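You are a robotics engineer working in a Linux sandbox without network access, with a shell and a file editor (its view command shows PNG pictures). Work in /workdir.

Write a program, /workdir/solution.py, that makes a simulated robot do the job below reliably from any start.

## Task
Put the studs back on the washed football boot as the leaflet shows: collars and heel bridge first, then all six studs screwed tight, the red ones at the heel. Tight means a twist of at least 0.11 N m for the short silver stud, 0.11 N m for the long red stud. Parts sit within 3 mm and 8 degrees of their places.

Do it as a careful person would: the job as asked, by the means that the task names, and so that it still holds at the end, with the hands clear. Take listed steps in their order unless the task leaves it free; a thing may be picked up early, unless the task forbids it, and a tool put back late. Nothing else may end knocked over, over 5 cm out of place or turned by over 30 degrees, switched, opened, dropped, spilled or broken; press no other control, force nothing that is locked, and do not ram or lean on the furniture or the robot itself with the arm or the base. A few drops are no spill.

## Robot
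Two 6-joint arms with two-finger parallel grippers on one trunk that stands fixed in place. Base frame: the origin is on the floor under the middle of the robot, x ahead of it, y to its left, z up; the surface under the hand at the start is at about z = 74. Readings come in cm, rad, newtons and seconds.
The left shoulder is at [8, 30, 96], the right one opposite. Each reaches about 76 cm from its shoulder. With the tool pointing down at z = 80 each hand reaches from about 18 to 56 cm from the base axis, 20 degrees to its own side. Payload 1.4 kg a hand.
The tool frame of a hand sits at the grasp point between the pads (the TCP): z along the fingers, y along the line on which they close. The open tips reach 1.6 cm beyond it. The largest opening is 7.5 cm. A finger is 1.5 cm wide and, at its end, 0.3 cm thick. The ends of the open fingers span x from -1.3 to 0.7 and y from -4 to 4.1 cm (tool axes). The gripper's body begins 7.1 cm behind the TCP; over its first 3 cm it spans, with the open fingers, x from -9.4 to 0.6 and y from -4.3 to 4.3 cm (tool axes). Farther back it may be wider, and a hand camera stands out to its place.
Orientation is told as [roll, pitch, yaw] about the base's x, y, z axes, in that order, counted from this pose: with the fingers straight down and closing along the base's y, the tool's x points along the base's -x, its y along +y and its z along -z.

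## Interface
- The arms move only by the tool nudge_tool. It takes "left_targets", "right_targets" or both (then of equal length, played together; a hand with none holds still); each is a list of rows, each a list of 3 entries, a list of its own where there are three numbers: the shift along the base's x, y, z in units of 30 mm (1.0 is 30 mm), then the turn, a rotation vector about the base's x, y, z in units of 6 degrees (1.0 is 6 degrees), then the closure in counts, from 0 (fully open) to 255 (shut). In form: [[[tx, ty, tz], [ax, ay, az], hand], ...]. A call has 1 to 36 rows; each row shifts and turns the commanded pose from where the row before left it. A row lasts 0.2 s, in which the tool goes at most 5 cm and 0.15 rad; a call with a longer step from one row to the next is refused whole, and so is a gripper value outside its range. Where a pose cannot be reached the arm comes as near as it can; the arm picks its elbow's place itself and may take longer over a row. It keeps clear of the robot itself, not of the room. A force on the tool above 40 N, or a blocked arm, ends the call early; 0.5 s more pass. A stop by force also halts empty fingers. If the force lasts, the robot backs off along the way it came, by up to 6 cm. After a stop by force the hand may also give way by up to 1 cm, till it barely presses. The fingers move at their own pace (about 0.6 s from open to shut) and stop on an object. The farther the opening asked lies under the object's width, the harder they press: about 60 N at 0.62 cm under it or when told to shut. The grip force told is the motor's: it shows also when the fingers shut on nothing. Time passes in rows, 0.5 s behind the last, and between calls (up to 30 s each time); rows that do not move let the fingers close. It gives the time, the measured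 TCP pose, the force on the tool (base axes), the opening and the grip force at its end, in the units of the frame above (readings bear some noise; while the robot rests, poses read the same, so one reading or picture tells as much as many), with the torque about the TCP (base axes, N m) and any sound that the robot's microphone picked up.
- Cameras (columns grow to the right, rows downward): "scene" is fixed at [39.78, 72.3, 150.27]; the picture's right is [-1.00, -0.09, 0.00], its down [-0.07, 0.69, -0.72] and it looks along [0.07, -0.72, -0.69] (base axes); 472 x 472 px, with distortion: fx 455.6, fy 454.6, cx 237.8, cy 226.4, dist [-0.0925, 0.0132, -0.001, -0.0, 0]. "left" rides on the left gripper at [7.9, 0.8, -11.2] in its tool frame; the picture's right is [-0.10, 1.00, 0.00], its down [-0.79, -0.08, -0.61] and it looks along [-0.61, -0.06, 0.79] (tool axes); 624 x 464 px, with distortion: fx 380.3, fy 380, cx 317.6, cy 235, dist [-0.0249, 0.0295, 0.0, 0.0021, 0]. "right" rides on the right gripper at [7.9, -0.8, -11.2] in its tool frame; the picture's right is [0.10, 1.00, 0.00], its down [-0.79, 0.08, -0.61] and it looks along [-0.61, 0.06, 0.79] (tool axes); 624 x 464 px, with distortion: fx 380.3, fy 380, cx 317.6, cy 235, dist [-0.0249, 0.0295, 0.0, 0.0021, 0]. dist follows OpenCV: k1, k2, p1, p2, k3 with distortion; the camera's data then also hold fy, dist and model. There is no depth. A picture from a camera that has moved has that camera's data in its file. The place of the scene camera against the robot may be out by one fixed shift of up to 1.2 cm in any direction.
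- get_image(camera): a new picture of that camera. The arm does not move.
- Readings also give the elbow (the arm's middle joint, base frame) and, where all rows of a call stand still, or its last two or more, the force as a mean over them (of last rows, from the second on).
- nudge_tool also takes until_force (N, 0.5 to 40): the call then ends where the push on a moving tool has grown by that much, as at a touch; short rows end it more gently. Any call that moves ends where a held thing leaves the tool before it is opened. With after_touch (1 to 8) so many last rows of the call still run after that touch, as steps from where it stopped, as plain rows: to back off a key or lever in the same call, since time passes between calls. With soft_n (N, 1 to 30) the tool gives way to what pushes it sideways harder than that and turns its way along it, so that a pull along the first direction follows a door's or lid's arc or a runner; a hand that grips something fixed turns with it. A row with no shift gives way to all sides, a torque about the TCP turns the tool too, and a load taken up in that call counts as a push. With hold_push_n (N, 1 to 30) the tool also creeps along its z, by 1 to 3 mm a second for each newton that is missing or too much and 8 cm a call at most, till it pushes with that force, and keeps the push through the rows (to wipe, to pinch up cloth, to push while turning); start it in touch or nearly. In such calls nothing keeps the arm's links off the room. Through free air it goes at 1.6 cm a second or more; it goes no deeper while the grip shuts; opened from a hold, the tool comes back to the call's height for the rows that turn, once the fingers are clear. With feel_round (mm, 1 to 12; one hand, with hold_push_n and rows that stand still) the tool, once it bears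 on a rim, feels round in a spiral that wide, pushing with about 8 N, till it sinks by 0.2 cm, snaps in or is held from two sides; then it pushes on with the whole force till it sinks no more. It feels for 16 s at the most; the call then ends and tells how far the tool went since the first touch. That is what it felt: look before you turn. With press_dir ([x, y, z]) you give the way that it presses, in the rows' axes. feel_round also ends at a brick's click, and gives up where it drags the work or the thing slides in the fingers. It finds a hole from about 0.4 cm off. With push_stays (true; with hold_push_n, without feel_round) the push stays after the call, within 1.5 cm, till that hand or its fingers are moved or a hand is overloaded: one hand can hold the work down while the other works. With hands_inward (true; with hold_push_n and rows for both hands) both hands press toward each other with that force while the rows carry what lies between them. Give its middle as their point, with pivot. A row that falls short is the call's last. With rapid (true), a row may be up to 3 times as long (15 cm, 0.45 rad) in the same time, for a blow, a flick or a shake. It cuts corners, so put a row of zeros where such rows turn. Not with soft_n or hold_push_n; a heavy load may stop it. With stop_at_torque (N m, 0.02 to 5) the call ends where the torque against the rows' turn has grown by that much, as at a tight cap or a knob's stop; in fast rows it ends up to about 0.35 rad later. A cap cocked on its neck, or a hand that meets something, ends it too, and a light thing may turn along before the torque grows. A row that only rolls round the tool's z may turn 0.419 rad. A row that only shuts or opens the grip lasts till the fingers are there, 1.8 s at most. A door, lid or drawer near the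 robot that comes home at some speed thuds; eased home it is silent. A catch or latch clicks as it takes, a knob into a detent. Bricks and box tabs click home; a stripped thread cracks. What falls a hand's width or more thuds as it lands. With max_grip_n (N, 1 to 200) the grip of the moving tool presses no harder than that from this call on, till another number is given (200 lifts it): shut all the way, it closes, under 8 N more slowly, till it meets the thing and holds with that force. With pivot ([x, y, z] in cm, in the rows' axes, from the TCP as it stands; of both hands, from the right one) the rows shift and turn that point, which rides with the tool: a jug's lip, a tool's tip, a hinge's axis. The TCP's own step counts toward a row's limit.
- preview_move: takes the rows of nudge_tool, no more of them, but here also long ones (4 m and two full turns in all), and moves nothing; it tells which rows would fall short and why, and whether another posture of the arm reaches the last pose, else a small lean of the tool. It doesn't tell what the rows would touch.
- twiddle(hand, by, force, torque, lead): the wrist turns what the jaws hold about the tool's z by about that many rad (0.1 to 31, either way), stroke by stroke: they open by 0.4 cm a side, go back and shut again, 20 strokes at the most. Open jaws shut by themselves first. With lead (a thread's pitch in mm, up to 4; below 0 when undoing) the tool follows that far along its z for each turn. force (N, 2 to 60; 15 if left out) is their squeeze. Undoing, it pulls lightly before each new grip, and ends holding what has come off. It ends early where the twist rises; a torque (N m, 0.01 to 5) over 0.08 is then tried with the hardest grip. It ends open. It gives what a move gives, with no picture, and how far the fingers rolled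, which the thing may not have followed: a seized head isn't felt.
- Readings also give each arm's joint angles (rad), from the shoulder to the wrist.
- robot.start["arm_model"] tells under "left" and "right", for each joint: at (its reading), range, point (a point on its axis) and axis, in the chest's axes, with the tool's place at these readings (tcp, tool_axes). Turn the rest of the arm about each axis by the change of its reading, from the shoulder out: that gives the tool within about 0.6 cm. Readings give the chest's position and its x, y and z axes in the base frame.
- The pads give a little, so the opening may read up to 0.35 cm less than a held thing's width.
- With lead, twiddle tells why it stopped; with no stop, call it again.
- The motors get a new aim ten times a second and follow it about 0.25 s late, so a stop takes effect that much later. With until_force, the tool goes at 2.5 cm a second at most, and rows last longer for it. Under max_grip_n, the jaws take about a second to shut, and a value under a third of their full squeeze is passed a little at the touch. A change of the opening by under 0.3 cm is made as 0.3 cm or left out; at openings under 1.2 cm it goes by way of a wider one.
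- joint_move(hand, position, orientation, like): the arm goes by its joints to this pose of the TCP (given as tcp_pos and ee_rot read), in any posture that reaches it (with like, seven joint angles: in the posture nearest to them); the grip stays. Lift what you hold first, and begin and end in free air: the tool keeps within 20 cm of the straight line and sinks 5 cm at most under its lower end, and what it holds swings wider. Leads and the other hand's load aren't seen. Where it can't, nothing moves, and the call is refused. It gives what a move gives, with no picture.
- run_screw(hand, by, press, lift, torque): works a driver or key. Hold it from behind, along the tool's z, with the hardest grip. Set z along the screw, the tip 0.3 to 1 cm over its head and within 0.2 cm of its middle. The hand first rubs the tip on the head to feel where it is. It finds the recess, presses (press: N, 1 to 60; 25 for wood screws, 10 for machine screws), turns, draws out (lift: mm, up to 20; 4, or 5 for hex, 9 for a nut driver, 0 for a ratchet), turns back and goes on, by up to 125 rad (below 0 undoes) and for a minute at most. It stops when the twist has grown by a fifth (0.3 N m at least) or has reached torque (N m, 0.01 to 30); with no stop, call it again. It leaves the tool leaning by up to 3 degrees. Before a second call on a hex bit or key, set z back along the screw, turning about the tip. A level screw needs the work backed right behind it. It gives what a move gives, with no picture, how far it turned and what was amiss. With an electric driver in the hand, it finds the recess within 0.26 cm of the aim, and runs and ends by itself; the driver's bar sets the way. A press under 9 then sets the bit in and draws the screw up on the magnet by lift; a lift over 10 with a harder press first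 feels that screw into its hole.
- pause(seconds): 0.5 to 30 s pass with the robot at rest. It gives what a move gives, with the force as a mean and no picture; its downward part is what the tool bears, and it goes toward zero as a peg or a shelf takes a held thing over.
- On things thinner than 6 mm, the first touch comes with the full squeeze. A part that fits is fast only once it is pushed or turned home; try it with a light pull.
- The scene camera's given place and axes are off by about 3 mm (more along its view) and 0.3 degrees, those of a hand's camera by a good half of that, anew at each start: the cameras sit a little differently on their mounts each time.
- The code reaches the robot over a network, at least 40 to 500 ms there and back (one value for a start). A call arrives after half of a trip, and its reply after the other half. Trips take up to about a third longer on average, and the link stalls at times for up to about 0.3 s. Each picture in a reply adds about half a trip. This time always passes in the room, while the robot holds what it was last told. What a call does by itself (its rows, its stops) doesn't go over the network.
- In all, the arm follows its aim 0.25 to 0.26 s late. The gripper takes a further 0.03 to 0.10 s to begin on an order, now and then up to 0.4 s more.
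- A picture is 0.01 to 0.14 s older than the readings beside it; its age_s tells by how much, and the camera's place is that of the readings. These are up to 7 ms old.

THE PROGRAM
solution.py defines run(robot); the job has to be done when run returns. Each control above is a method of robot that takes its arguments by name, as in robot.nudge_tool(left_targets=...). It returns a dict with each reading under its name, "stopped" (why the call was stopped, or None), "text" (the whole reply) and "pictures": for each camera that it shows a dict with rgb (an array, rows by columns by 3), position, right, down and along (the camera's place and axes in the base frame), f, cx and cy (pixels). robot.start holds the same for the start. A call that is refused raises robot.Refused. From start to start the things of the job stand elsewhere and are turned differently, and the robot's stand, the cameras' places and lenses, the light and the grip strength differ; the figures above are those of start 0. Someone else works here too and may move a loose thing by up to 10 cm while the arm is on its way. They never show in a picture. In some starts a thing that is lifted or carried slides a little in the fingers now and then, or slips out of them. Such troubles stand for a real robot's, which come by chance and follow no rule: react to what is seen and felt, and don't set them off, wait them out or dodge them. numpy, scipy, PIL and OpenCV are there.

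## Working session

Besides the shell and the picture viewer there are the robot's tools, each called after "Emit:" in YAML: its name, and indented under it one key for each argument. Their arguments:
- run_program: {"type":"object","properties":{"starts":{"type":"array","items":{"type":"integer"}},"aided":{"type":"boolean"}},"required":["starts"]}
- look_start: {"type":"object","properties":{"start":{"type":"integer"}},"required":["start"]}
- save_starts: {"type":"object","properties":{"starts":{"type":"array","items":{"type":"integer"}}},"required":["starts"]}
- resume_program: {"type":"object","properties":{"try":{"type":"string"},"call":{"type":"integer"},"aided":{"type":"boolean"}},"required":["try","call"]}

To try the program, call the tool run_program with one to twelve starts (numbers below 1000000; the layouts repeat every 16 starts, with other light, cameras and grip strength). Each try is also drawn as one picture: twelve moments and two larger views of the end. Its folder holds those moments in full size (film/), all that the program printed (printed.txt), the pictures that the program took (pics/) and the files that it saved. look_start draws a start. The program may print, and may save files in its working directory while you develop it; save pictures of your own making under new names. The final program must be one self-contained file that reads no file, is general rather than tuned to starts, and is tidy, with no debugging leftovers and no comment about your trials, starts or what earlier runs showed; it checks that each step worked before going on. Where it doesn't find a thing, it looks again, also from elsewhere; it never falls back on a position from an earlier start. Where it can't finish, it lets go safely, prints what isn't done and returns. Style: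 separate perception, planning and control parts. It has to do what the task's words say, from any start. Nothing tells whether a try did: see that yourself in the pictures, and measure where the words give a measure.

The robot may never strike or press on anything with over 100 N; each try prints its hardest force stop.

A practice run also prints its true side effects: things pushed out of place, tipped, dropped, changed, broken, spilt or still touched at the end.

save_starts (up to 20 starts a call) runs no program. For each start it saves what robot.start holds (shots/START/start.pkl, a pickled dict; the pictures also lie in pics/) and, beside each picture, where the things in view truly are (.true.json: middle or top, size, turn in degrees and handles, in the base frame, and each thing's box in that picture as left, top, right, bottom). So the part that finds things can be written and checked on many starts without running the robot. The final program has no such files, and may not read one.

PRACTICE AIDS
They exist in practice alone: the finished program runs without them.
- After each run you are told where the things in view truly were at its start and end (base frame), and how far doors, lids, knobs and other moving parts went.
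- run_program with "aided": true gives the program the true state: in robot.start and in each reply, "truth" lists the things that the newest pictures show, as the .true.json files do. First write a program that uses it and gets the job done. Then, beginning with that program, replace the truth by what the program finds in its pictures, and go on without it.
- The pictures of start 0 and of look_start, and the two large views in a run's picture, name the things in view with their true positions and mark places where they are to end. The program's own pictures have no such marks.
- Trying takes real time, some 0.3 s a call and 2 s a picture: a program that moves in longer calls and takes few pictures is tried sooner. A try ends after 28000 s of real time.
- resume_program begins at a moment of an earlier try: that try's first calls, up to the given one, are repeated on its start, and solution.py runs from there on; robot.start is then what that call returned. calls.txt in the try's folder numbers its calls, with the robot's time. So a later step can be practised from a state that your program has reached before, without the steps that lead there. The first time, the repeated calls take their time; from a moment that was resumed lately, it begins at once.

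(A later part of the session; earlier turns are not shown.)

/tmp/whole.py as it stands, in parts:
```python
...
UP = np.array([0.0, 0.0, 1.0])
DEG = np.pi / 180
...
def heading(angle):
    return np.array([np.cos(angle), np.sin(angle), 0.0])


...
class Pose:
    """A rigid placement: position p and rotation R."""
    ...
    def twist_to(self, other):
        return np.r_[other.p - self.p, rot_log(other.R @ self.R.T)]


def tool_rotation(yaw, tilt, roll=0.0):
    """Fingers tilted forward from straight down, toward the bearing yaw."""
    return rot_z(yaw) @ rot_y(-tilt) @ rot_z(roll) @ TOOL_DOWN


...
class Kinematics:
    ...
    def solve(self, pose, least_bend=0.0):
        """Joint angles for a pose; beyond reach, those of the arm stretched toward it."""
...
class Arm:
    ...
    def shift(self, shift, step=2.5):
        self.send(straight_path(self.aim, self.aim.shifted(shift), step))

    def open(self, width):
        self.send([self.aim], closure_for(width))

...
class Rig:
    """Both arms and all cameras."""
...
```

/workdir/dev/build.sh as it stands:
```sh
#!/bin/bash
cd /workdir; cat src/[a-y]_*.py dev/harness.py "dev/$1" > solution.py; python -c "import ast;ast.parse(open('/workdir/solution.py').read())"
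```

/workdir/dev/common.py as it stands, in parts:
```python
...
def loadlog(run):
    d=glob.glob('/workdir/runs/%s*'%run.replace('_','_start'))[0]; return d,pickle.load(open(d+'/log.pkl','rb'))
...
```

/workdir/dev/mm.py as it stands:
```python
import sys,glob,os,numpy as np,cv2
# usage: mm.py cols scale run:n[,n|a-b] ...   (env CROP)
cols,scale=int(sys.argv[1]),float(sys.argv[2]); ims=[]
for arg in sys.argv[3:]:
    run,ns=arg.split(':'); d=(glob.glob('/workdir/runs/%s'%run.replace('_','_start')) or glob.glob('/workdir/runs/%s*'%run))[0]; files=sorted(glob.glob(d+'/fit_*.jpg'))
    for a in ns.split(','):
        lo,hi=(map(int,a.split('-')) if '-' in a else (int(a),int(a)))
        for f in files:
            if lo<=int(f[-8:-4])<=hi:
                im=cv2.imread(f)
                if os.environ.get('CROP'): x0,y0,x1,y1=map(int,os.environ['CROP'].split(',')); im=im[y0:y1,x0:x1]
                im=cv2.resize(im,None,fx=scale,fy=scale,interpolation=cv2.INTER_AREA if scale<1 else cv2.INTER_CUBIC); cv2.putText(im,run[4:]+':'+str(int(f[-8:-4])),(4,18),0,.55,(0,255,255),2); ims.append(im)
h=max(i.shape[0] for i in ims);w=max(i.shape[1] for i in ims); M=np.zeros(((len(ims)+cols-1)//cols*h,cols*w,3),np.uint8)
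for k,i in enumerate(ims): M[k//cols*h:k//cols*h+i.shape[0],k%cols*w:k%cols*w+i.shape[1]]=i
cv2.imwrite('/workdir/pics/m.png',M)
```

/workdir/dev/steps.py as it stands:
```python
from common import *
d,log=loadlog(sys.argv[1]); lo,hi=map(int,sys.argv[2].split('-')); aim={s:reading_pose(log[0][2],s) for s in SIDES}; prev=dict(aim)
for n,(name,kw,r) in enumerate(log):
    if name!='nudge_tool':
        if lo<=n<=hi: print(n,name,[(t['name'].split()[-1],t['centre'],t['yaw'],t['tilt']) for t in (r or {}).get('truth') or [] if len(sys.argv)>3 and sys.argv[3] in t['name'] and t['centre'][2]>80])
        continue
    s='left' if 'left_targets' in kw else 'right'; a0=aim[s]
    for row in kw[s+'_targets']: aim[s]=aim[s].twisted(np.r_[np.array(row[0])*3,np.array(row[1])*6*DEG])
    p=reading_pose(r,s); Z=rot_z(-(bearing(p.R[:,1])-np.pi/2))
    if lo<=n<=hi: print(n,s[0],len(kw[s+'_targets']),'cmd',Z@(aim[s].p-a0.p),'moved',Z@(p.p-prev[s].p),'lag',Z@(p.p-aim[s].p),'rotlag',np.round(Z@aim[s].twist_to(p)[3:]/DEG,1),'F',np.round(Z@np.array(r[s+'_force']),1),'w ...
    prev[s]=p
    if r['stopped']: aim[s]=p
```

Emit:
run_program:
  starts: [96,98,99,100,101,102,103,104]
  aided: true

```text
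start 96: the program ran to its end; ended at 816 s after 485 calls; force stops 0; side effects: none; picture: runs/038_start96/film.png
truly, at the start (base frame, cm): yellow stud collar middle [52.4, 26.4, 74.5], turned 75.0 degrees; yellow stud collar middle [57.7, 38.1, 74.5], turned 165.0 degrees; yellow stud collar middle [44.5, 16.1, 74.5], turned 145.0 degrees; yellow stud collar middle [62.6, 16.6, 74.5], turned -84.0 degrees; white heel bridge middle [73.0, 19.2, 74.5], turned 116.0 degrees; short silver stud middle [42.3, -24.1, 76.0], turned -95.0 degrees; short silver stud middle [41.8, -28.7, 76.0], turned -78.0 degrees; short silver stud middle [46.7, -24.5, 76.0], turned -61.0 degrees; short silver stud middle [46.3, -29.1, 76.0], turned -44.0 degrees; long red stud middle [51.2, -25.0, 76.3], turned -27.0 degrees; long red stud middle [50.8, -29.5, 76.3], turned -10.0 degrees; stud block middle [46.5, -26.8, 75.0], turned -95.0 degrees
truly, at the end (base frame, cm): yellow stud collar middle [53.0, -12.0, 89.8], turned 30.0 degrees; yellow stud collar middle [51.6, -6.0, 89.8], turned 119.0 degrees; yellow stud collar middle [57.4, -12.0, 89.8], turned 113.0 degrees; yellow stud collar middle [57.9, -6.0, 89.8], turned -110.0 degrees; white heel bridge middle [54.9, 6.8, 89.8], turned 90.0 degrees; short silver stud middle [53.0, -12.0, 90.8], turned -84.0 degrees; short silver stud middle [57.8, -6.0, 90.8], turned -75.0 degrees; short silver stud middle [57.4, -12.0, 90.8], turned -80.0 degrees; short silver stud middle [59.6, -10.1, 89.6], turned 13.0 degrees; long red stud middle [51.0, -25.1, 76.3], turned -27.0 degrees; long red stud middle [50.6, -29.6, 76.3], turned -10.0 degrees; stud block middle [46.4, -27.0, 75.0], turned -95.0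 degrees
DROP 276 silver stud [58.22 -7.21 95.55]
Trouble: the right hand is empty.
DROP 337 silver stud [ 53.84 -11.78  92.36]
Trouble: the right hand is empty.
Trouble: no silver stud is to be seen within reach.
Trouble: no silver stud is to be seen within reach.
Trouble: no silver stud is to be seen within reach.
Not done: 2 x silver stud, 2 x red stud
END calls 485 time 815.7 cpu 57

start 98: the program ran to its end; ended at 718 s after 548 calls; force stops 0; side effects: none; picture: runs/038_start98/film.png
truly, at the start (base frame, cm): yellow stud collar middle [38.8, 19.6, 74.5], turned -72.0 degrees; yellow stud collar middle [53.8, 29.1, 74.5], turned 114.0 degrees; yellow stud collar middle [43.4, 12.7, 74.5], turned 93.0 degrees; yellow stud collar middle [43.8, 31.0, 74.5], turned 57.0 degrees; white heel bridge middle [75.6, 27.8, 74.5], turned 127.0 degrees; short silver stud middle [39.5, -23.7, 76.0], turned -68.0 degrees; short silver stud middle [41.3, -27.9, 76.0], turned -51.0 degrees; short silver stud middle [43.7, -22.0, 76.0], turned -34.0 degrees; short silver stud middle [45.4, -26.2, 76.0], turned -17.0 degrees; long red stud middle [49.6, -24.6, 76.3], turned 17.0 degrees; stud block middle [44.6, -24.1, 75.0], turned -68.0 degrees; leaflet middle [72.0, -2.7, 87.3], turned -86.0 degrees
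truly, at the end (base frame, cm): yellow stud collar middle [52.5, -7.0, 89.8], turned -103.0 degrees; yellow stud collar middle [52.9, -1.0, 89.8], turned 81.0 degrees; yellow stud collar middle [46.6, -1.0, 89.8], turned 77.0 degrees; yellow stud collar middle [48.1, -7.0, 89.8], turned 21.0 degrees; white heel bridge middle [50.0, 11.7, 89.8], turned 90.0 degrees; short silver stud middle [52.4, -7.0, 90.8], turned -89.0 degrees; short silver stud middle [52.8, -1.0, 90.8], turned -60.0 degrees; short silver stud middle [48.0, -7.0, 90.8], turned -90.0 degrees; short silver stud middle [46.7, -1.0, 90.8], turned 16.0 degrees; long red stud middle [47.5, -20.3, 76.3], turned -1.0 degrees; long red stud middle [49.1, -24.5, 76.3], turned 16.0 degrees; stud block middle [44.1, -24.0, 75.0], turned -69.0 degrees
DROP 150 collar [41.76 13.05 78.29]
Trouble: the left hand is empty.
DROP 284 silver stud [52.29 -6.88 91.38]
DROP 401 silver stud [46.17 -0.67 91.89]
Trouble: the right hand is empty.
Trouble: no silver stud is to be seen within reach.
Trouble: no silver stud is to be seen within reach.
Trouble: no silver stud is to be seen within reach.
Not done: 1 x silver stud, 2 x red stud
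END calls 548 time 718.0 cpu 56

start 99: the program ran to its end; ended at 563 s after 415 calls; force stops 0; side effects: none; picture: runs/038_start99/film.png
truly, at the start (base frame, cm): yellow stud collar middle [34.0, -16.4, 74.5], turned -95.0 degrees; yellow stud collar middle [45.8, -10.2, 74.5], turned 93.0 degrees; yellow stud collar middle [62.0, -13.3, 74.5], turned 42.0 degrees; yellow stud collar middle [58.6, 2.3, 74.5], turned -158.0 degrees; white heel bridge middle [51.0, -4.9, 74.5], turned -99.0 degrees; short silver stud middle [48.8, -43.9, 76.0], turned -106.0 degrees; short silver stud middle [47.5, -48.4, 76.0], turned -89.0 degrees; short silver stud middle [53.1, -45.2, 76.0], turned -72.0 degrees; short silver stud middle [51.8, -49.6, 76.0], turned -55.0 degrees; long red stud middle [57.4, -46.5, 76.3], turned -38.0 degrees; long red stud middle [56.1, -50.9, 76.3], turned -21.0 degrees; stud block middle [52.5, -47.4, 75.0], turned -106.0 degrees
truly, at the end (base frame, cm): yellow stud collar middle [46.7, -31.0, 89.8], turned -121.0 degrees; yellow stud collar middle [52.4, -37.0, 89.8], turned 100.0 degrees; yellow stud collar middle [52.8, -31.0, 89.8], turned 69.0 degrees; yellow stud collar middle [48.1, -37.0, 89.8], turned 158.0 degrees; white heel bridge middle [50.0, -18.2, 89.8], turned -90.0 degrees; short silver stud middle [48.0, -37.0, 90.8], turned 110.0 degrees; short silver stud middle [52.4, -37.0, 90.8], turned -130.0 degrees; short silver stud middle [46.6, -31.0, 90.8], turned 179.0 degrees; short silver stud middle [52.9, -31.0, 90.8], turned -90.0 degrees; long red stud middle [48.0, -18.2, 91.1], turned -100.0 degrees; long red stud middle [52.0, -18.2, 91.1], turned -50.0 degrees; stud block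 middle [51.7, -47.1, 75.0], turned -108.0 degrees
DROP 43 collar [ 53.47 -37.16  89.8 ]
DROP 328 silver stud [ 47.7  -31.05  90.76]
DROP 331 silver stud [ 47.8  -31.03  90.68]
END calls 415 time 563.0 cpu 29

start 100: the program ran to its end; ended at 282 s after 163 calls; force stops 0; side effects: none; picture: runs/038_start100/film.png
truly, at the start (base frame, cm): yellow stud collar middle [47.4, 27.5, 74.5], turned -7.0 degrees; yellow stud collar middle [47.4, 41.1, 74.5], turned 165.0 degrees; yellow stud collar middle [58.6, 17.7, 74.5], turned 42.0 degrees; yellow stud collar middle [51.7, 31.7, 74.5], turned -17.0 degrees; white heel bridge middle [65.3, 30.9, 74.5], turned 5.0 degrees; short silver stud middle [35.9, -18.5, 76.0], turned -71.0 degrees; short silver stud middle [37.4, -22.9, 76.0], turned -54.0 degrees; short silver stud middle [40.2, -17.1, 76.0], turned -37.0 degrees; short silver stud middle [41.7, -21.4, 76.0], turned -20.0 degrees; long red stud middle [44.4, -15.6, 76.3], turned -3.0 degrees; long red stud middle [45.9, -19.9, 76.3], turned 14.0 degrees; stud block middle [40.9, -19.2, 75.0], turned -71.0 degrees; leaflet middle [77.8, -7.2, 87.3], turned -86.0 degrees
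truly, at the end (base frame, cm): yellow stud collar middle [52.5, -7.0, 89.8], turned -43.0 degrees; yellow stud collar middle [64.6, 14.7, 74.5], turned -72.0 degrees; yellow stud collar middle [58.6, 17.7, 74.5], turned 42.0 degrees; yellow stud collar middle [52.1, -1.8, 89.9], turned -56.0 degrees; white heel bridge middle [65.3, 30.9, 74.5], turned 5.0 degrees; short silver stud middle [35.9, -18.5, 76.0], turned -71.0 degrees; short silver stud middle [37.4, -22.9, 76.0], turned -54.0 degrees; short silver stud middle [40.2, -17.1, 76.0], turned -37.0 degrees; short silver stud middle [41.7, -21.4, 76.0], turned -20.0 degrees; long red stud middle [44.4, -15.6, 76.3], turned -3.0 degrees; long red stud middle [45.9, -19.9, 76.3], turned 14.0 degrees; stud block middle [40.9, -19.2, 75.0], turned -71.0 degrees
DROP 67 collar [52.98 -0.67 92.58]
Trouble: the left hand is empty.
Trouble: something is in the way of the left hand.
DROP 110 collar [41.12 -7.59 91.81]
Trouble: the left hand is empty.
DROP 159 collar [52.92 -0.68 91.03]
Trouble: the right hand is empty.
Not done: 3 x collar, 1 x bridge, 4 x silver stud, 2 x red stud
END calls 163 time 281.1 cpu 14

start 101: the program ran to its end; ended at 656 s after 485 calls; force stops 0; side effects: none; picture: runs/038_start101/film.png
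truly, at the start (base frame, cm): yellow stud collar middle [28.2, 4.3, 74.5], turned 68.0 degrees; yellow stud collar middle [33.8, 23.0, 74.5], turned -116.0 degrees; yellow stud collar middle [61.6, 7.5, 74.5], turned 49.0 degrees; yellow stud collar middle [44.3, 23.0, 74.5], turned -73.0 degrees; white heel bridge middle [61.6, 15.1, 74.5], turned 30.0 degrees; short silver stud middle [38.9, -21.3, 76.0], turned -92.0 degrees; short silver stud middle [51.6, -31.6, 74.7], turned 78.0 degrees; short silver stud middle [43.4, -21.5, 76.0], turned -58.0 degrees; short silver stud middle [43.2, -26.1, 76.0], turned -41.0 degrees; long red stud middle [47.9, -21.7, 76.3], turned -24.0 degrees; long red stud middle [47.7, -26.3, 76.3], turned -7.0 degrees; stud block middle [43.3, -23.8, 75.0], turned -92.0 degrees
truly, at the end (base frame, cm): yellow stud collar middle [52.8, -6.0, 89.8], turned 47.0 degrees; yellow stud collar middle [52.5, -12.0, 89.8], turned -162.0 degrees; yellow stud collar middle [46.7, -6.0, 89.8], turned 70.0 degrees; yellow stud collar middle [48.1, -12.0, 89.8], turned -114.0 degrees; white heel bridge middle [50.0, 6.8, 89.8], turned 90.0 degrees; short silver stud middle [52.9, -6.0, 90.8], turned -151.0 degrees; short silver stud middle [46.6, -6.0, 90.8], turned 70.0 degrees; short silver stud middle [48.0, -12.0, 90.8], turned -101.0 degrees; short silver stud middle [52.4, -12.0, 90.8], turned -100.0 degrees; long red stud middle [48.0, 6.8, 91.1], turned -80.0 degrees; long red stud middle [52.0, 6.8, 91.1], turned 5.0 degrees; stud block middle [42.8, -23.9, 75.0], turned -93.0 degrees
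Trouble: the collar is not where it was.
DROP 219 bridge [57.76 15.52 87.37]
Trouble: the left hand is empty.
END calls 485 time 656.2 cpu 36

start 102: the program ran to its end; ended at 684 s after 477 calls; force stops 0; side effects: none; picture: runs/038_start102/film.png
truly, at the start (base frame, cm): yellow stud collar middle [19.6, 41.0, 74.5], turned 69.0 degrees; yellow stud collar middle [42.5, 50.3, 74.5], turned -122.0 degrees; yellow stud collar middle [33.2, 63.3, 74.5], turned -70.0 degrees; white heel bridge middle [29.9, 46.2, 74.5], turned -156.0 degrees; short silver stud middle [55.7, 16.3, 76.0], turned -69.0 degrees; short silver stud middle [57.3, 12.0, 76.0], turned -52.0 degrees; short silver stud middle [59.9, 17.9, 76.0], turned -35.0 degrees; short silver stud middle [61.5, 13.6, 76.0], turned -18.0 degrees; long red stud middle [64.1, 19.5, 76.3], turned -1.0 degrees; long red stud middle [65.7, 15.2, 76.3], turned 16.0 degrees; stud block middle [60.7, 15.7, 75.0], turned -69.0 degrees; leaflet middle [56.7, 59.0, 87.3], turned -42.0 degrees; black drip cup middle [61.2, -63.6, 75.0], turned -140.0 degrees
truly, at the end (base frame, cm): yellow stud collar middle [44.3, 28.7, 89.8], turned 10.0 degrees; yellow stud collar middle [48.7, 33.2, 89.8], turned -27.0 degrees; yellow stud collar middle [49.6, 25.5, 89.8], turned -124.0 degrees; yellow stud collar middle [52.7, 28.6, 89.8], turned -111.0 degrees; white heel bridge middle [37.6, 40.1, 89.8], turned -45.0 degrees; short silver stud middle [49.5, 25.5, 90.8], turned -125.0 degrees; short silver stud middle [52.6, 28.6, 90.8], turned -125.0 degrees; short silver stud middle [44.3, 28.7, 90.8], turned -84.0 degrees; short silver stud middle [48.7, 33.1, 90.8], turned -55.0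 degrees; long red stud middle [39.0, 41.6, 91.1], turned -46.0 degrees; long red stud middle [36.2, 38.7, 91.1], turned -45.0 degrees; leaflet middle [56.7, 59.0, 87.3], turned -42.0 degrees
END calls 477 time 684.3 cpu 33

start 103: the program ran to its end; ended at 813 s after 581 calls; force stops 0; side effects: none; picture: runs/038_start103/film.png
truly, at the start (base frame, cm): yellow stud collar middle [35.1, 13.7, 74.5], turned 6.0 degrees; yellow stud collar middle [43.5, 17.8, 74.5], turned -135.0 degrees; yellow stud collar middle [51.5, 9.0, 74.5], turned -157.0 degrees; yellow stud collar middle [37.5, 19.4, 74.5], turned -68.0 degrees; white heel bridge middle [62.3, 16.4, 74.5], turned -170.0 degrees; short silver stud middle [43.4, -38.6, 76.0], turned -59.0 degrees; short silver stud middle [45.7, -42.6, 76.0], turned -42.0 degrees; short silver stud middle [47.2, -36.4, 76.0], turned -25.0 degrees; short silver stud middle [49.6, -40.3, 76.0], turned -8.0 degrees; long red stud middle [51.1, -34.1, 76.3], turned 9.0 degrees; long red stud middle [53.5, -38.0, 76.3], turned 26.0 degrees; stud block middle [48.4, -38.3, 75.0], turned -59.0 degrees
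truly, at the end (base frame, cm): yellow stud collar middle [52.4, -17.0, 89.8], turned -33.0 degrees; yellow stud collar middle [48.0, -17.0, 89.8], turned -170.0 degrees; yellow stud collar middle [46.7, -10.9, 89.8], turned -123.0 degrees; yellow stud collar middle [52.8, -11.0, 89.8], turned -105.0 degrees; white heel bridge middle [50.0, 1.8, 89.8], turned -90.0 degrees; short silver stud middle [48.0, -17.0, 90.8], turned -100.0 degrees; short silver stud middle [52.4, -17.0, 90.8], turned -41.0 degrees; short silver stud middle [52.8, -11.0, 90.8], turned -41.0 degrees; short silver stud middle [46.6, -11.0, 90.8], turned -31.0 degrees; long red stud middle [50.5, -4.0, 90.4], turned 48.0 degrees; long red stud middle [52.0, 1.8, 91.1], turned 33.0 degrees; stud block middle [47.6, -38.2, 75.0], turned -60.0 degrees
DROP 373 red stud [ 50.19  -4.39 100.69]
Trouble: the right hand is empty.
Trouble: no red stud is to be seen within reach.
Trouble: no red stud is to be seen within reach.
Trouble: no red stud is to be seen within reach.
Trouble: no red stud is to be seen within reach.
Not done: 1 x red stud
END calls 581 time 813.3 cpu 57

start 104: the program ran to its end; ended at 559 s after 329 calls; force stops 0; side effects: none; picture: runs/038_start104/film.png
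truly, at the start (base frame, cm): yellow stud collar middle [59.0, 24.9, 74.5], turned -152.0 degrees; yellow stud collar middle [46.2, 43.6, 74.5], turned -119.0 degrees; yellow stud collar middle [42.0, 13.8, 74.5], turned -110.0 degrees; yellow stud collar middle [50.2, 27.0, 74.5], turned 44.0 degrees; white heel bridge middle [73.9, 21.4, 74.5], turned -144.0 degrees; short silver stud middle [45.2, -27.4, 76.0], turned -76.0 degrees; short silver stud middle [46.3, -31.9, 76.0], turned -59.0 degrees; short silver stud middle [49.5, -26.3, 76.0], turned -42.0 degrees; short silver stud middle [50.7, -30.8, 76.0], turned -25.0 degrees; long red stud middle [53.9, -25.2, 76.3], turned -8.0 degrees; long red stud middle [55.0, -29.7, 76.3], turned 9.0 degrees; stud block middle [50.1, -28.5, 75.0], turned -76.0 degrees; leaflet middle [78.1, -9.7, 87.3], turned -95.0 degrees
truly, at the end (base frame, cm): yellow stud collar middle [52.4, -7.0, 89.8], turned 172.0 degrees; yellow stud collar middle [48.0, -7.1, 89.8], turned -178.0 degrees; yellow stud collar middle [46.6, -1.0, 89.8], turned -132.0 degrees; yellow stud collar middle [52.9, -1.0, 89.8], turned 19.0 degrees; white heel bridge middle [27.5, 29.7, 74.5], turned 22.0 degrees; short silver stud middle [45.2, -27.4, 76.0], turned -76.0 degrees; short silver stud middle [46.3, -31.9, 76.0], turned -59.0 degrees; short silver stud middle [49.5, -26.3, 76.0], turned -42.0 degrees; short silver stud middle [50.7, -30.8, 76.0], turned -25.0 degrees; long red stud middle [55.0, -29.7, 76.3], turned 9.0 degrees; stud block middle [50.1, -28.5, 75.0], turned -76.0 degrees
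DROP 172 bridge [32.89 25.43 95.49]
Trouble: the left hand is empty.
Trouble: the fingers missed the bridge.
Trouble: the fingers missed the bridge.
Trouble: the fingers missed the bridge.
Not done: 1 x bridge, 4 x silver stud, 2 x red stud
END calls 329 time 558.7 cpu 37
```

```bash
cd /workdir; grep -n -B6 -A6 "left hand is empty" runs/027_start104/trace.txt | cut -c1-200 | head -30; for r in 96 98 100 101 103 104; do echo == $r; grep -E "DROP|catches False" runs/038_start$r/trace.txt | cut -c1-330; done; grep -c "catches True" runs/038*/trace.txt
```

```text
136-203  fit br0.84 br0.76 br1.00
137-203  refit True bridge [73.58 21.15 74.  ] h-234
138-205  shut l p [71.66 23.14 75.54] lag [ 0.04 -0.16  0.12] F [-14.5   0.7   1.8] w 1.99
139-206 took 1.99 [-0.09  0.   -0.14]
140-206  route l 3 [32.03  2.53 78.84] y30 t50
141-207  STOP stopped in row 4 (left hand): the held thing left the tool; the comman l p [65.39 24.25 85.19] lag [0. 0. 0.] F [ 0.9 -0.1  0.3] w 0.0
142:208 MISHAP the left hand is empty  
143-209  route l 1 [ 17.47  46.38 100.  ] y55 t4
144-211  fit br1.00 br1.00 | co1.00 | co1.00 | co1.00 | co1.00
145-211  fit 
146-211  fit wo0.86
147-211 study [49.73 11.86 89.71] leaf 0.98 [ 50.07 -29.02  74.  ] [('sil', 45, -28), ('sil', 46, -32), ('sil', 50, -27), ('sil', 51, -31), ('red', 55, -30), ('bri', 70, 23)]
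148-211 CHECKPOINT Step(kind='bridge', socket=array([0., 0., 0.])) t=313
== 96
276 DROP silver stud [58.22 -7.21 95.55] [([42.2, -24.2, 76.0], -95.0, 0), ([41.7, -28.8, 76.0], -78.0, 0), ([57.4, -12.0, 90.8], -80.0, 0), ([59.6, -10.1, 89.6], 13.0, 85)]
337 DROP silver stud [ 53.84 -11.78  92.36] [([53.0, -12.0, 90.8], -84.0, 0), ([57.8, -6.0, 90.8], -75.0, 0), ([57.4, -12.0, 90.8], -80.0, 0), ([59.6, -10.1, 89.6], 13.0, 85)]
== 98
150 DROP collar [41.76 13.05 78.29] [([52.4, -6.9, 89.8], -99.0, 0), ([52.9, -1.0, 89.8], 80.0, 0), ([42.4, 12.3, 74.5], 92.0, 0), ([48.0, -7.0, 89.8], 21.0, 0)]
284 DROP silver stud [52.29 -6.88 91.38] [([52.6, -7.5, 91.5], -45.0, 0), ([41.2, -27.9, 76.0], -51.0, 0), ([43.7, -22.0, 76.0], -34.0, 0), ([45.4, -26.2, 76.0], -17.0, 0)]
401 DROP silver stud [46.17 -0.67 91.89] [([52.4, -7.0, 90.8], -89.0, 0), ([52.8, -1.0, 90.8], -60.0, 0), ([48.0, -7.0, 90.8], -90.0, 0), ([46.6, -1.0, 90.8], 17.0, 0)]
== 100
67 DROP collar [52.98 -0.67 92.58] [([52.5, -7.0, 89.8], -43.0, 0), ([47.4, 41.1, 74.5], 165.0, 0), ([52.5, -1.7, 90.0], -54.0, 30)]
110 DROP collar [41.12 -7.59 91.81] [([52.5, -7.0, 89.8], -43.0, 0), ([40.7, -7.5, 74.5], 107.0, 0), ([58.6, 17.7, 74.5], 42.0, 0), ([52.3, -1.7, 90.0], -56.0, 30)]
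159 DROP collar [52.92 -0.68 91.03] [([52.5, -7.0, 89.8], -43.0, 0), ([64.6, 14.7, 74.5], -72.0, 0), ([58.6, 17.7, 74.5], 42.0, 0), ([52.1, -1.8, 89.9], -56.0, 29)]
== 101
219 DROP bridge [57.76 15.52 87.37] [([58.4, 15.7, 74.5], 30.0, 0)]
== 103
373 DROP red stud [ 50.19  -4.39 100.69] [([50.5, -4.0, 90.4], 48.0, 0), ([52.8, -37.9, 76.3], 25.0, 0)]
== 104
172 DROP bridge [32.89 25.43 95.49] [([27.5, 29.7, 74.5], 22.0, 0)]
runs/038_start100/trace.txt:0
runs/038_start101/trace.txt:6
runs/038_start102/trace.txt:6
runs/038_start103/trace.txt:5
runs/038_start104/trace.txt:0
runs/038_start96/trace.txt:2
runs/038_start98/trace.txt:3
runs/038_start99/trace.txt:6
```

```bash
cd /workdir; grep -n -A40 "DROP" runs/038_start104/trace.txt | grep -v " fit" | cut -c1-200 | head -40; python - <<'E'
import cv2,glob,numpy as np
ims=[]
for r in (96,100,103,104):
    f=sorted(glob.glob('/workdir/runs/038_start%d/film/*'%r))
    print(r,[x.split('/')[-1] for x in f][-3:])
E
python dev/mm.py 4 0.6 038_104:176-215 038_103:374-400 >/dev/null
```

```text
141:172 DROP bridge [32.89 25.43 95.49] [([27.5, 29.7, 74.5], 22.0, 0)]
142-173 MISHAP the left hand is empty  
143-174  route l 1 [ 17.47  46.38 100.  ] y55 t4
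146-176 study [49.85 11.73 89.72] leaf 0.98 [ 50.12 -29.16  74.  ] [('sil', 45, -28), ('sil', 46, -32), ('sil', 50, -27), ('sil', 51, -31), ('red', 55, -30)]
147-176 CHECKPOINT Step(kind='bridge', socket=array([0., 0., 0.])) t=292
150-177 study [49.84 11.73 89.72] leaf 0.98 [ 50.11 -29.1   74.  ] [('sil', 45, -28), ('sil', 46, -32), ('sil', 50, -27), ('sil', 51, -31), ('red', 55, -30)]
151-177  route l 1 [24.78 17.84 91.04] y-31 t30
153-179 study [49.85 11.73 89.73] leaf 0.98 [ 50.12 -29.12  74.  ] [('sil', 45, -28), ('sil', 46, -32), ('sil', 50, -27), ('sil', 51, -31), ('red', 55, -30)]
154-179  route l 1 [35.11 -3.57 90.99] y-48 t10
157-181 study [49.84 11.74 89.73] leaf 0.98 [ 50.08 -29.16  74.  ] [('sil', 45, -28), ('sil', 46, -32), ('sil', 50, -27), ('sil', 51, -31), ('red', 55, -30), ('red', 54, -26)]
158-181  route l 1 [ 48.04  15.18 100.94] y-18 t20
160-183 study [49.81 11.72 89.72] leaf 0.98 [ 50.06 -29.17  74.  ] [('sil', 45, -28), ('sil', 46, -32), ('sil', 50, -27), ('sil', 51, -31), ('red', 55, -30), ('red', 54, -26)]
161-183  route l 1 [18.32 16.6  96.32] y-45 t10
163-185 study [49.81 11.72 89.72] leaf 0.98 [ 50.06 -29.17  74.  ] [('sil', 45, -28), ('sil', 46, -32), ('sil', 50, -27), ('sil', 51, -31), ('red', 55, -30), ('red', 54, -26)]
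164-185  route l 1 [46.99 26.73 90.99] y-4 t10
166-187 study [49.74 11.69 89.72] leaf 0.98 [ 50.02 -29.2   74.  ] [('sil', 45, -28), ('sil', 46, -33), ('sil', 49, -27), ('sil', 51, -31), ('red', 55, -30), ('red', 54, -26)]
167-187  route l 2 [24.   -5.04 92.12] y-62 t-0
169-190 study [49.74 11.69 89.72] leaf 0.98 [ 50.02 -29.2   74.  ] [('sil', 45, -28), ('sil', 46, -33), ('sil', 49, -27), ('sil', 51, -31), ('red', 55, -30), ('red', 54, -26)]
170-190  route l 1 [25.77 27.54 93.99] y-5 t20
172-192 study [49.73 11.69 89.72] leaf 0.98 [ 50.02 -29.2   74.  ] [('sil', 45, -28), ('sil', 46, -33), ('sil', 49, -27), ('sil', 51, -31), ('red', 55, -30), ('red', 54, -26)]
173-192  route l 1 [ 17.47  46.38 100.  ] y55 t4
174-193  route r 1 [ 46.94 -26.74  90.93] y4 t10
177-195 study [49.76 11.77 89.69] leaf 0.98 [ 49.99 -29.05  74.  ] [('sil', 45, -28), ('sil', 46, -32), ('sil', 49, -27), ('sil', 51, -31), ('red', 55, -30), ('red', 54, -26)]
178-195  route r 1 [ 25.74 -27.55  93.92] y5 t20
181-197 study [49.71 11.74 89.68] leaf 0.98 [ 49.86 -28.99  74.  ] [('sil', 45, -28), ('sil', 46, -32), ('sil', 49, -27), ('sil', 50, -31), ('red', 55, -30), ('red', 54, -26)]
96 ['09_667s.png', '10_724s.png', '11_816s.png']
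100 ['09_219s.png', '10_257s.png', '11_282s.png']
103 ['09_665s.png', '10_739s.png', '11_813s.png']
104 ['09_473s.png', '10_529s.png', '11_559s.png']
```

View /workdir/pics/m.png

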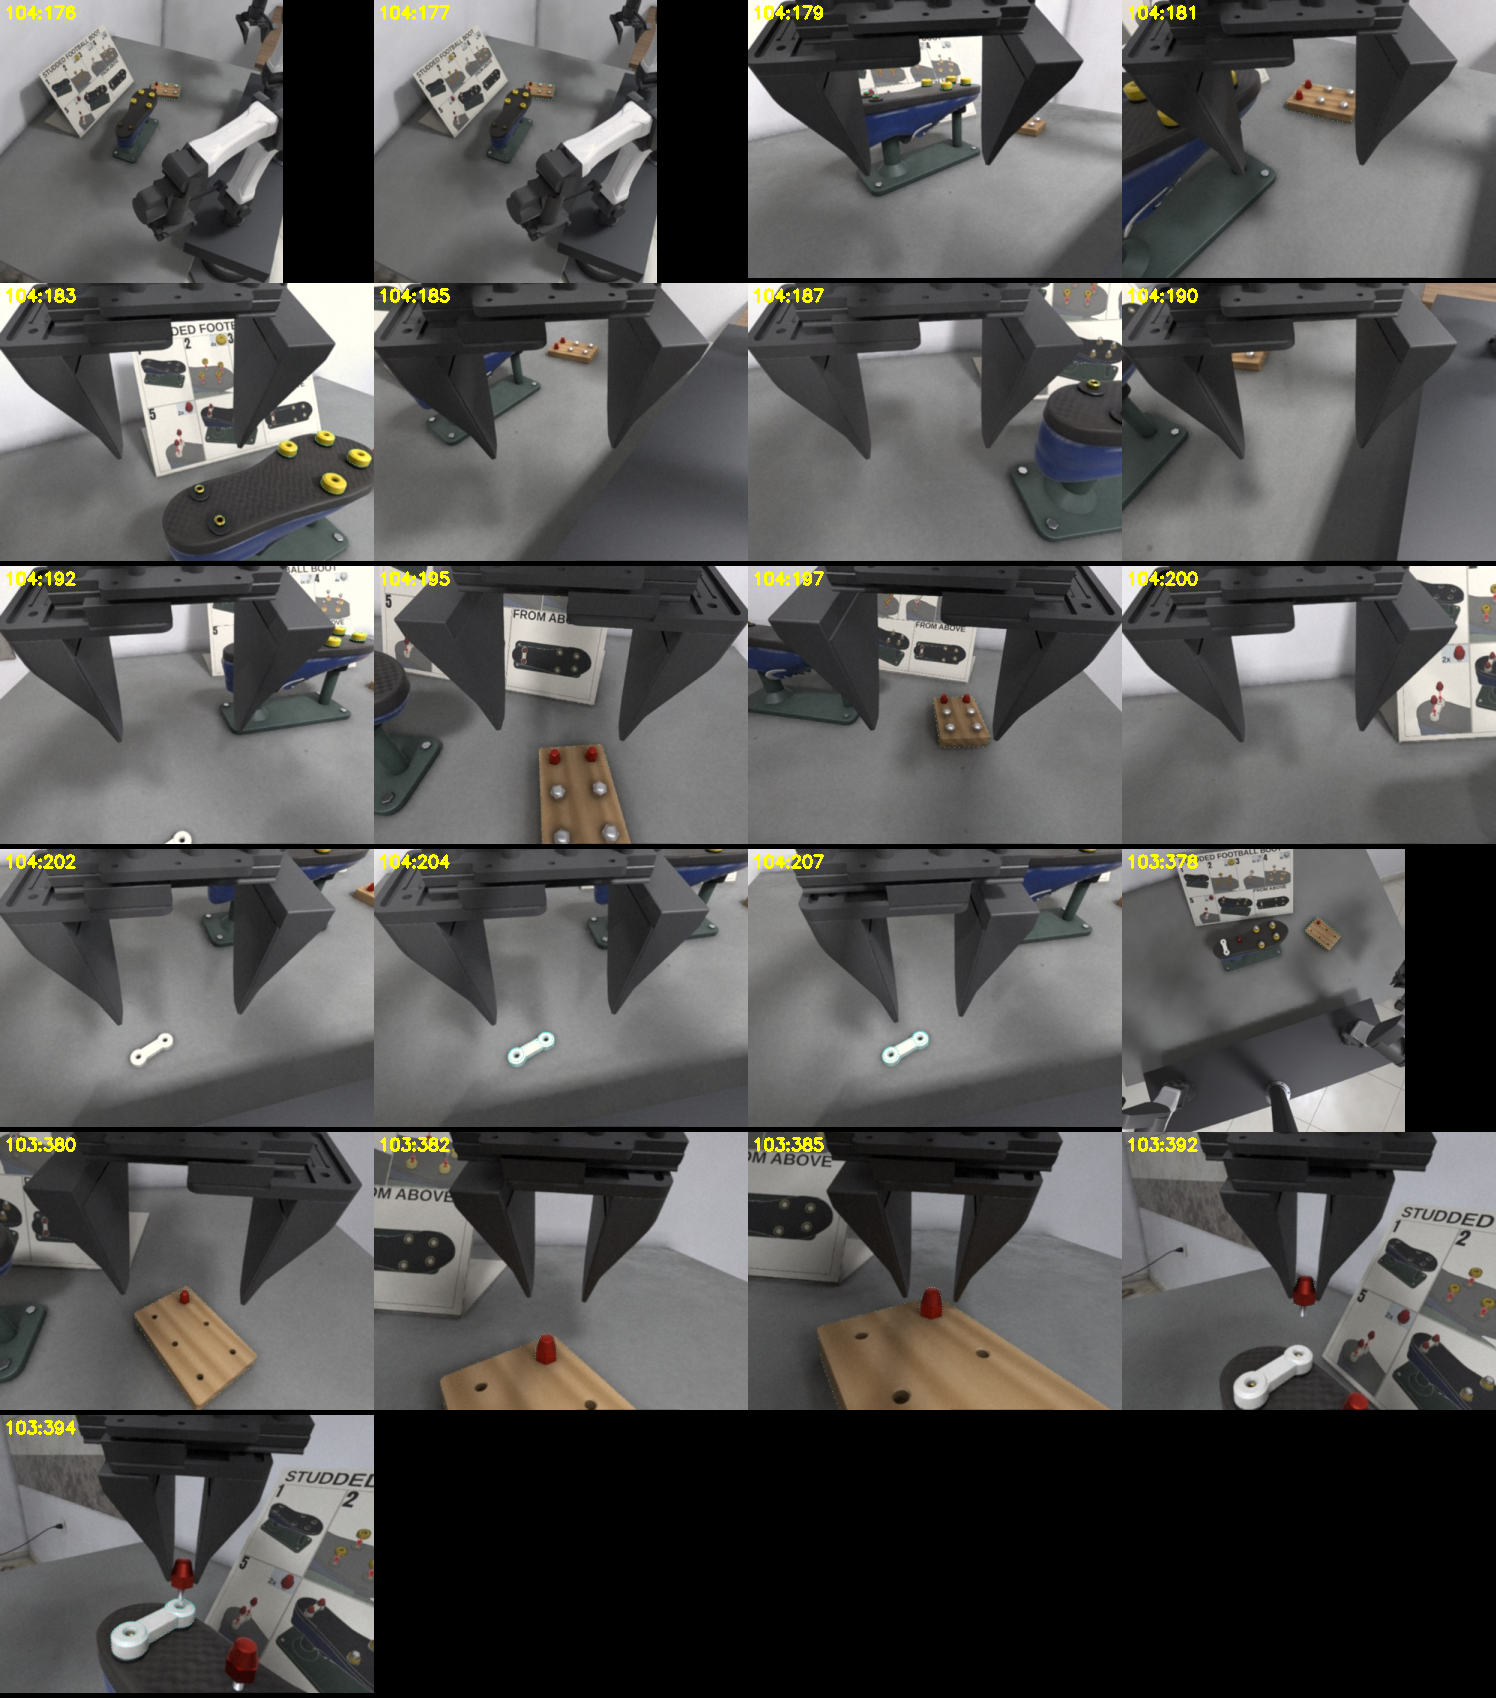

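```bash
cd /workdir; awk '$1>=202 && $1<=222' runs/038_start104/trace.txt | cut -c1-200; cd dev; python steps.py 038_104 205-216; python mm.py 4 0.6 038_104:207-216
```

```text
202  fit 
202 study [49.71 11.74 89.68] leaf 0.98 [ 49.86 -28.99  74.  ] [('sil', 45, -28), ('sil', 46, -32), ('sil', 49, -27), ('sil', 50, -31), ('red', 55, -30), ('red', 54, -26), ('bri', 27, 30)]
202 choose 0.88 left bridge [27.34 29.75 74.  ] grip [27.58 29.15 75.89] y-248 t33 to [49.71 11.74 89.68]
202  route l 1 [22.12 29.05 87.25] y-1 t10
203  STOP out of reach l p [22.27 27.6  90.02] lag [0. 0. 0.] F [ 4.6 -1.2  2.2] w 7.49
204  fit br0.67 br0.61
204  refit True bridge [27.29 29.77 74.  ] h-249
204 choose 0.88 left bridge [27.29 29.77 74.  ] grip [27.53 29.16 75.89] y-249 t33 to [49.7  11.74 89.65]
204  route l 2 [27.06 30.37 79.39] y-69 t33
205  STOP out of reach l p [22.26 27.62 89.81] lag [0. 0. 0.] F [ 1.2 -0.7  0.8] w 7.49
206  STOP out of reach l p [22.15 27.71 89.79] lag [0. 0. 0.] F [ 3.2 -2.4  1.6] w 5.11
207  fit br0.66 br0.59
207  refit True bridge [27.28 29.78 74.  ] h-249
208  STOP out of reach l p [22.15 27.67 89.71] lag [0. 0. 0.] F [0.1 0.6 0. ] w 2.89
209  STOP out of reach l p [22.15 27.67 89.71] lag [0. 0. 0.] F [-0.2  0.4 -0.4] w 2.89
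210  STOP out of reach l p [22.15 27.67 89.71] lag [0. 0. 0.] F [0.8 0.3 0.5] w 2.89
211  STOP out of reach l p [22.14 27.67 89.71] lag [0. 0. 0.] F [0.5 0.2 1.1] w 2.89
212  STOP out of reach l p [22.14 27.67 89.71] lag [0. 0. 0.] F [0.7 0.2 0.3] w 2.89
213  STOP out of reach l p [22.14 27.67 89.71] lag [0. 0. 0.] F [ 0.8 -0.5  0.7] w 2.89
214  STOP out of reach l p [22.14 27.67 89.71] lag [0. 0. 0.] F [-0.1 -0.5 -0.6] w 2.89
215  STOP out of reach l p [22.14 27.67 89.71] lag [0. 0. 0.] F [ 0.8  0.3 -0.2] w 2.89
216  STOP out of reach l p [22.14 27.67 89.71] lag [0. 0. 0.] F [ 0.1 -0.6  0.1] w 2.89
217  STOP out of reach l p [22.14 27.67 89.71] lag [0. 0. 0.] F [-0.3  0.1 -0.4] w 2.89
218  fit br0.66 br0.59
218  refit True bridge [27.25 29.76 74.  ] h-249
219  STOP out of reach l p [22.15 27.68 89.66] lag [0. 0. 0.] F [ 0.  -0.9  0.5] w 2.89
220  STOP out of reach l p [22.15 27.68 89.65] lag [0. 0. 0.] F [ 1.3 -0.7 -1. ] w 2.89
221  STOP out of reach l p [22.15 27.68 89.65] lag [0. 0. 0.] F [ 1.2 -0.6 -0.1] w 2.89
222  STOP out of reach l p [22.15 27.68 89.65] lag [0. 0. 0.] F [-0.2  0.  -0.4] w 2.89
205 l 11 cmd [ 5.06  3.06 -1.58] moved [-0.02  0.03 -0.02] lag [-4.83 -4.38  4.4 ] rotlag [20.8 28.9 57. ] F [ 1.3 -0.6  0.8] w 7.49 
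206 l 11 cmd [  5.08   3.03 -10.56] moved [-0.12  0.08 -0.03] lag [-10.02  -7.34  14.93] rotlag [ 41.6  50.5 119.1] F [ 3.4 -2.1  1.6] w 5.11 
207 get_image []
208 l 9 cmd [  4.59   3.26 -11.94] moved [ 0.   -0.05  0.01] lag [-14.61 -10.64  26.88] rotlag [ 53.1  61.2 157.5] F [0.  0.6 0. ] w 2.89 
209 l 9 cmd [  4.61   3.2  -11.93] moved [0. 0. 0.] lag [-19.21 -13.84  38.81] rotlag [ -41.4  -45.4 -127.9] F [-0.2  0.4 -0.4] w 2.89 
210 l 7 cmd [ 3.22  2.24 -8.35] moved [0. 0. 0.] lag [-22.44 -16.08  47.16] rotlag [ -32.3  -33.8 -103.1] F [0.8 0.4 0.5] w 2.89 
211 l 7 cmd [ 3.22  2.24 -8.35] moved [-0.01 -0.    0.  ] lag [-25.67 -18.33  55.5 ] rotlag [-23.3 -22.6 -78.1] F [0.5 0.2 1.1] w 2.89 
212 l 7 cmd [ 3.23  2.24 -8.35] moved [0. 0. 0.] lag [-28.9  -20.57  63.85] rotlag [-14.4 -11.9 -52.9] F [0.7 0.3 0.3] w 2.89 
213 l 10 cmd [  4.62   3.2  -13.23] moved [0. 0. 0.] lag [-33.52 -23.77  77.08] rotlag [ -1.9   2.9 -16.5] F [ 0.8 -0.4  0.7] w 2.89 
214 l 10 cmd [  4.62   3.2  -13.23] moved [0. 0. 0.] lag [-38.13 -26.96  90.31] rotlag [10.4 16.9 20.2] F [-0.1 -0.5 -0.6] w 2.89 
215 l 7 cmd [ 3.23  2.24 -9.26] moved [0. 0. 0.] lag [-41.36 -29.21  99.56] rotlag [18.9 26.4 46.1] F [ 0.8  0.4 -0.2] w 2.89 
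216 l 7 cmd [ 3.23  2.24 -9.26] moved [0. 0. 0.] lag [-44.59 -31.45 108.82] rotlag [27.2 35.4 72.1] F [ 0.2 -0.6  0.1] w 2.89 
```

```bash
cd /workdir/dev; python - <<'E'
from common import *
d,log=loadlog('038_104')
for n in (201,203,205,206,208):
    print(n,[l for l in log[n][2]['text'].split('\n') if not l.startswith(('right_','chest'))],'\n')
E
cd ..; grep -c "out of reach" runs/03[013]*/trace.txt | grep -v ":0"
```

```text
201 ['time_s: 353.0', 'left_tcp_pos: [22.27, 26.96, 91.76]', 'left_ee_rot: [0.014, 0.0, -0.143]', 'left_force: [3.9, -0.9, 1.6]', 'left_torque: [-0.01, -0.05, 0.02]', 'left_gripper_width: 7.49', 'left_grip_force: 0.1', 'left_joint angles: [0.187, -0.211, 0.0, 2.264, 1.089, 1.585, 0.044]', 'left_elbow: [2.51, 30.7, 121.8]', "left joints allow a turn about the tool's z of: [2.269, -2.094]"] 

203 ['time_s: 355.0', 'left_tcp_pos: [22.37, 27.72, 89.42]', 'left_ee_rot: [0.014, -0.068, -0.094]', 'left_force: [4.6, -1.2, 2.2]', 'left_torque: [-0.03, 0.09, -0.06]', 'left_gripper_width: 7.49', 'left_grip_force: 0.1', 'left_joint angles: [0.143, -0.255, 0.0, 2.382, 0.946, 1.588, 0.047]', 'left_elbow: [1.42, 30.69, 121.49]', "left hand out of reach, approached as far as the arm can: row 1 (row 1: the arm would meet the robot's body; short by 0.4 cm and 0.017 rad)", "left joints allow a turn about the tool's z of: [2.094, -2.094]"] 

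205 ['time_s: 357.1', 'left_tcp_pos: [22.35, 27.75, 89.4]', 'left_ee_rot: [0.012, -0.072, -0.098]', 'left_force: [1.2, -0.7, 0.8]', 'left_torque: [0.01, 0.01, 0.02]', 'left_gripper_width: 7.49', 'left_grip_force: 0.0', 'left_joint angles: [0.141, -0.26, 0.0, 2.388, 0.944, 1.587, 0.044]', 'left_elbow: [1.19, 30.71, 121.51]', "left hand out of reach, approached as far as the arm can: row 1 (row 1: the arm would meet the robot's body; short by 0.4 cm and 0.105 rad)", "left joints allow a turn about the tool's z of: [2.094, -2.094]"] 

206 ['time_s: 358.4', 'left_tcp_pos: [22.24, 27.84, 89.37]', 'left_ee_rot: [0.01, -0.072, -0.098]', 'left_force: [3.2, -2.4, 1.6]', 'left_torque: [-0.05, 0.09, 0.05]', 'left_gripper_width: 5.11', 'left_grip_force: 0.0', 'left_joint angles: [0.138, -0.264, 0.0, 2.389, 0.944, 1.585, 0.04]', 'left_elbow: [1.19, 30.71, 121.51]', "left hand out of reach, approached as far as the arm can: row 1 (row 1: the arm would meet the robot's body; short by 1.1 cm and 0.105 rad)", "left joints allow a turn about the tool's z of: [2.269, -2.269]"] 

208 ['time_s: 360.1', 'left_tcp_pos: [22.24, 27.79, 89.38]', 'left_ee_rot: [0.01, -0.07, -0.098]', 'left_force: [0.1, 0.6, 0.0]', 'left_torque: [0.02, 0.0, -0.01]', 'left_gripper_width: 2.89', 'left_grip_force: 0.1', 'left_joint angles: [0.138, -0.264, 0.0, 2.389, 0.944, 1.585, 0.04]', 'left_elbow: [1.19, 30.71, 121.51]', "left hand out of reach, approached as far as the arm can: row 1 (row 1: the arm would meet the robot's body; short by 1.5 cm and 0.087 rad)", "left joints allow a turn about the tool's z of: [2.269, -2.269]"] 
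```

```bash
cd /workdir/dev; cat > probe.py <<'E'
def main(robot):
    rig=Rig(robot); arm=rig.arms[0]; out=[]
    arm.shift(9*UP)
    for swing in (0,-50,-85,50):
        arm.swing(arm.model.solve(Pose(arm.model.base*[1,1,0]+34*heading(swing*DEG*0.7)+104*UP,tool_rotation(swing*DEG*0.7,20*DEG))))
        for tilt,z,yaw in itertools.product((-30,-10,10,33,50),(76,82,88,94,100),(0,50,-50) if swing==0 else (0,)):
            poses=[Pose(arm.model.base*[1,1,0]+r*heading(swing*DEG)+z*UP,tool_rotation((swing+yaw)*DEG,tilt*DEG)) for r in np.arange(32,7,-1.0)]
            rows=[];a=arm.aim
            for p in poses:
                s=a.twist_to(p); rows.append([list(s[:3]/3),list(s[3:]/(6*DEG)),0]); a=p
            t=robot.preview_move(left_targets=rows)['text']
            out.append((swing,tilt,z,yaw,t))
    _pickle.dump(out,open('probe.pkl','wb')); print(out[7][-1]); print(out[40][-1])
E
./build.sh probe.py
```

```text
(no output)
```

Emit:
run_program:
  starts: [104]

```text
start 104: the program ran to its end; ended at 74 s after 155 calls; force stops 0; side effects: none; picture: runs/039_start104/film.png
truly, at the start (base frame, cm): yellow stud collar middle [59.0, 24.9, 74.5], turned -152.0 degrees; yellow stud collar middle [46.2, 43.6, 74.5], turned -119.0 degrees; yellow stud collar middle [42.0, 13.8, 74.5], turned -110.0 degrees; yellow stud collar middle [50.2, 27.0, 74.5], turned 44.0 degrees; white heel bridge middle [73.9, 21.4, 74.5], turned -144.0 degrees; short silver stud middle [45.2, -27.4, 76.0], turned -76.0 degrees; short silver stud middle [46.3, -31.9, 76.0], turned -59.0 degrees; short silver stud middle [49.5, -26.3, 76.0], turned -42.0 degrees; short silver stud middle [50.7, -30.8, 76.0], turned -25.0 degrees; long red stud middle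 [53.9, -25.2, 76.3], turned -8.0 degrees; long red stud middle [55.0, -29.7, 76.3], turned 9.0 degrees; stud block middle [50.1, -28.5, 75.0], turned -76.0 degrees; leaflet middle [78.1, -9.7, 87.3], turned -95.0 degrees
truly, at the end (base frame, cm): yellow stud collar middle [59.0, 24.9, 74.5], turned -152.0 degrees; yellow stud collar middle [46.2, 43.6, 74.5], turned -119.0 degrees; yellow stud collar middle [42.0, 13.8, 74.5], turned -110.0 degrees; yellow stud collar middle [50.2, 27.0, 74.5], turned 44.0 degrees; white heel bridge middle [73.9, 21.4, 74.5], turned -144.0 degrees; short silver stud middle [45.2, -27.4, 76.0], turned -76.0 degrees; short silver stud middle [46.3, -31.9, 76.0], turned -59.0 degrees; short silver stud middle [49.5, -26.3, 76.0], turned -42.0 degrees; short silver stud middle [50.7, -30.8, 76.0], turned -25.0 degrees; long red stud middle [53.9, -25.2, 76.3], turned -8.0 degrees; long red stud middle [55.0, -29.7, 76.3], turned 9.0 degrees; stud block middle [50.1, -28.5, 75.0], turned -76.0 degrees; leaflet middle [78.1, -9.7, 87.3], turned -95.0 degrees
left hand would fall short: row 25 (row 25: the arm would meet the robot's body; short by 0.6 cm and 0.0 rad; no clear posture reaches the last pose from here)
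left hand would fall short: row 23, 24, 25 (row 23: the arm would meet the robot's body; short by 0.9 cm and 0.0 rad; no clear posture reaches the last pose from here)
END calls 155 time 63.2 cpu 1
```

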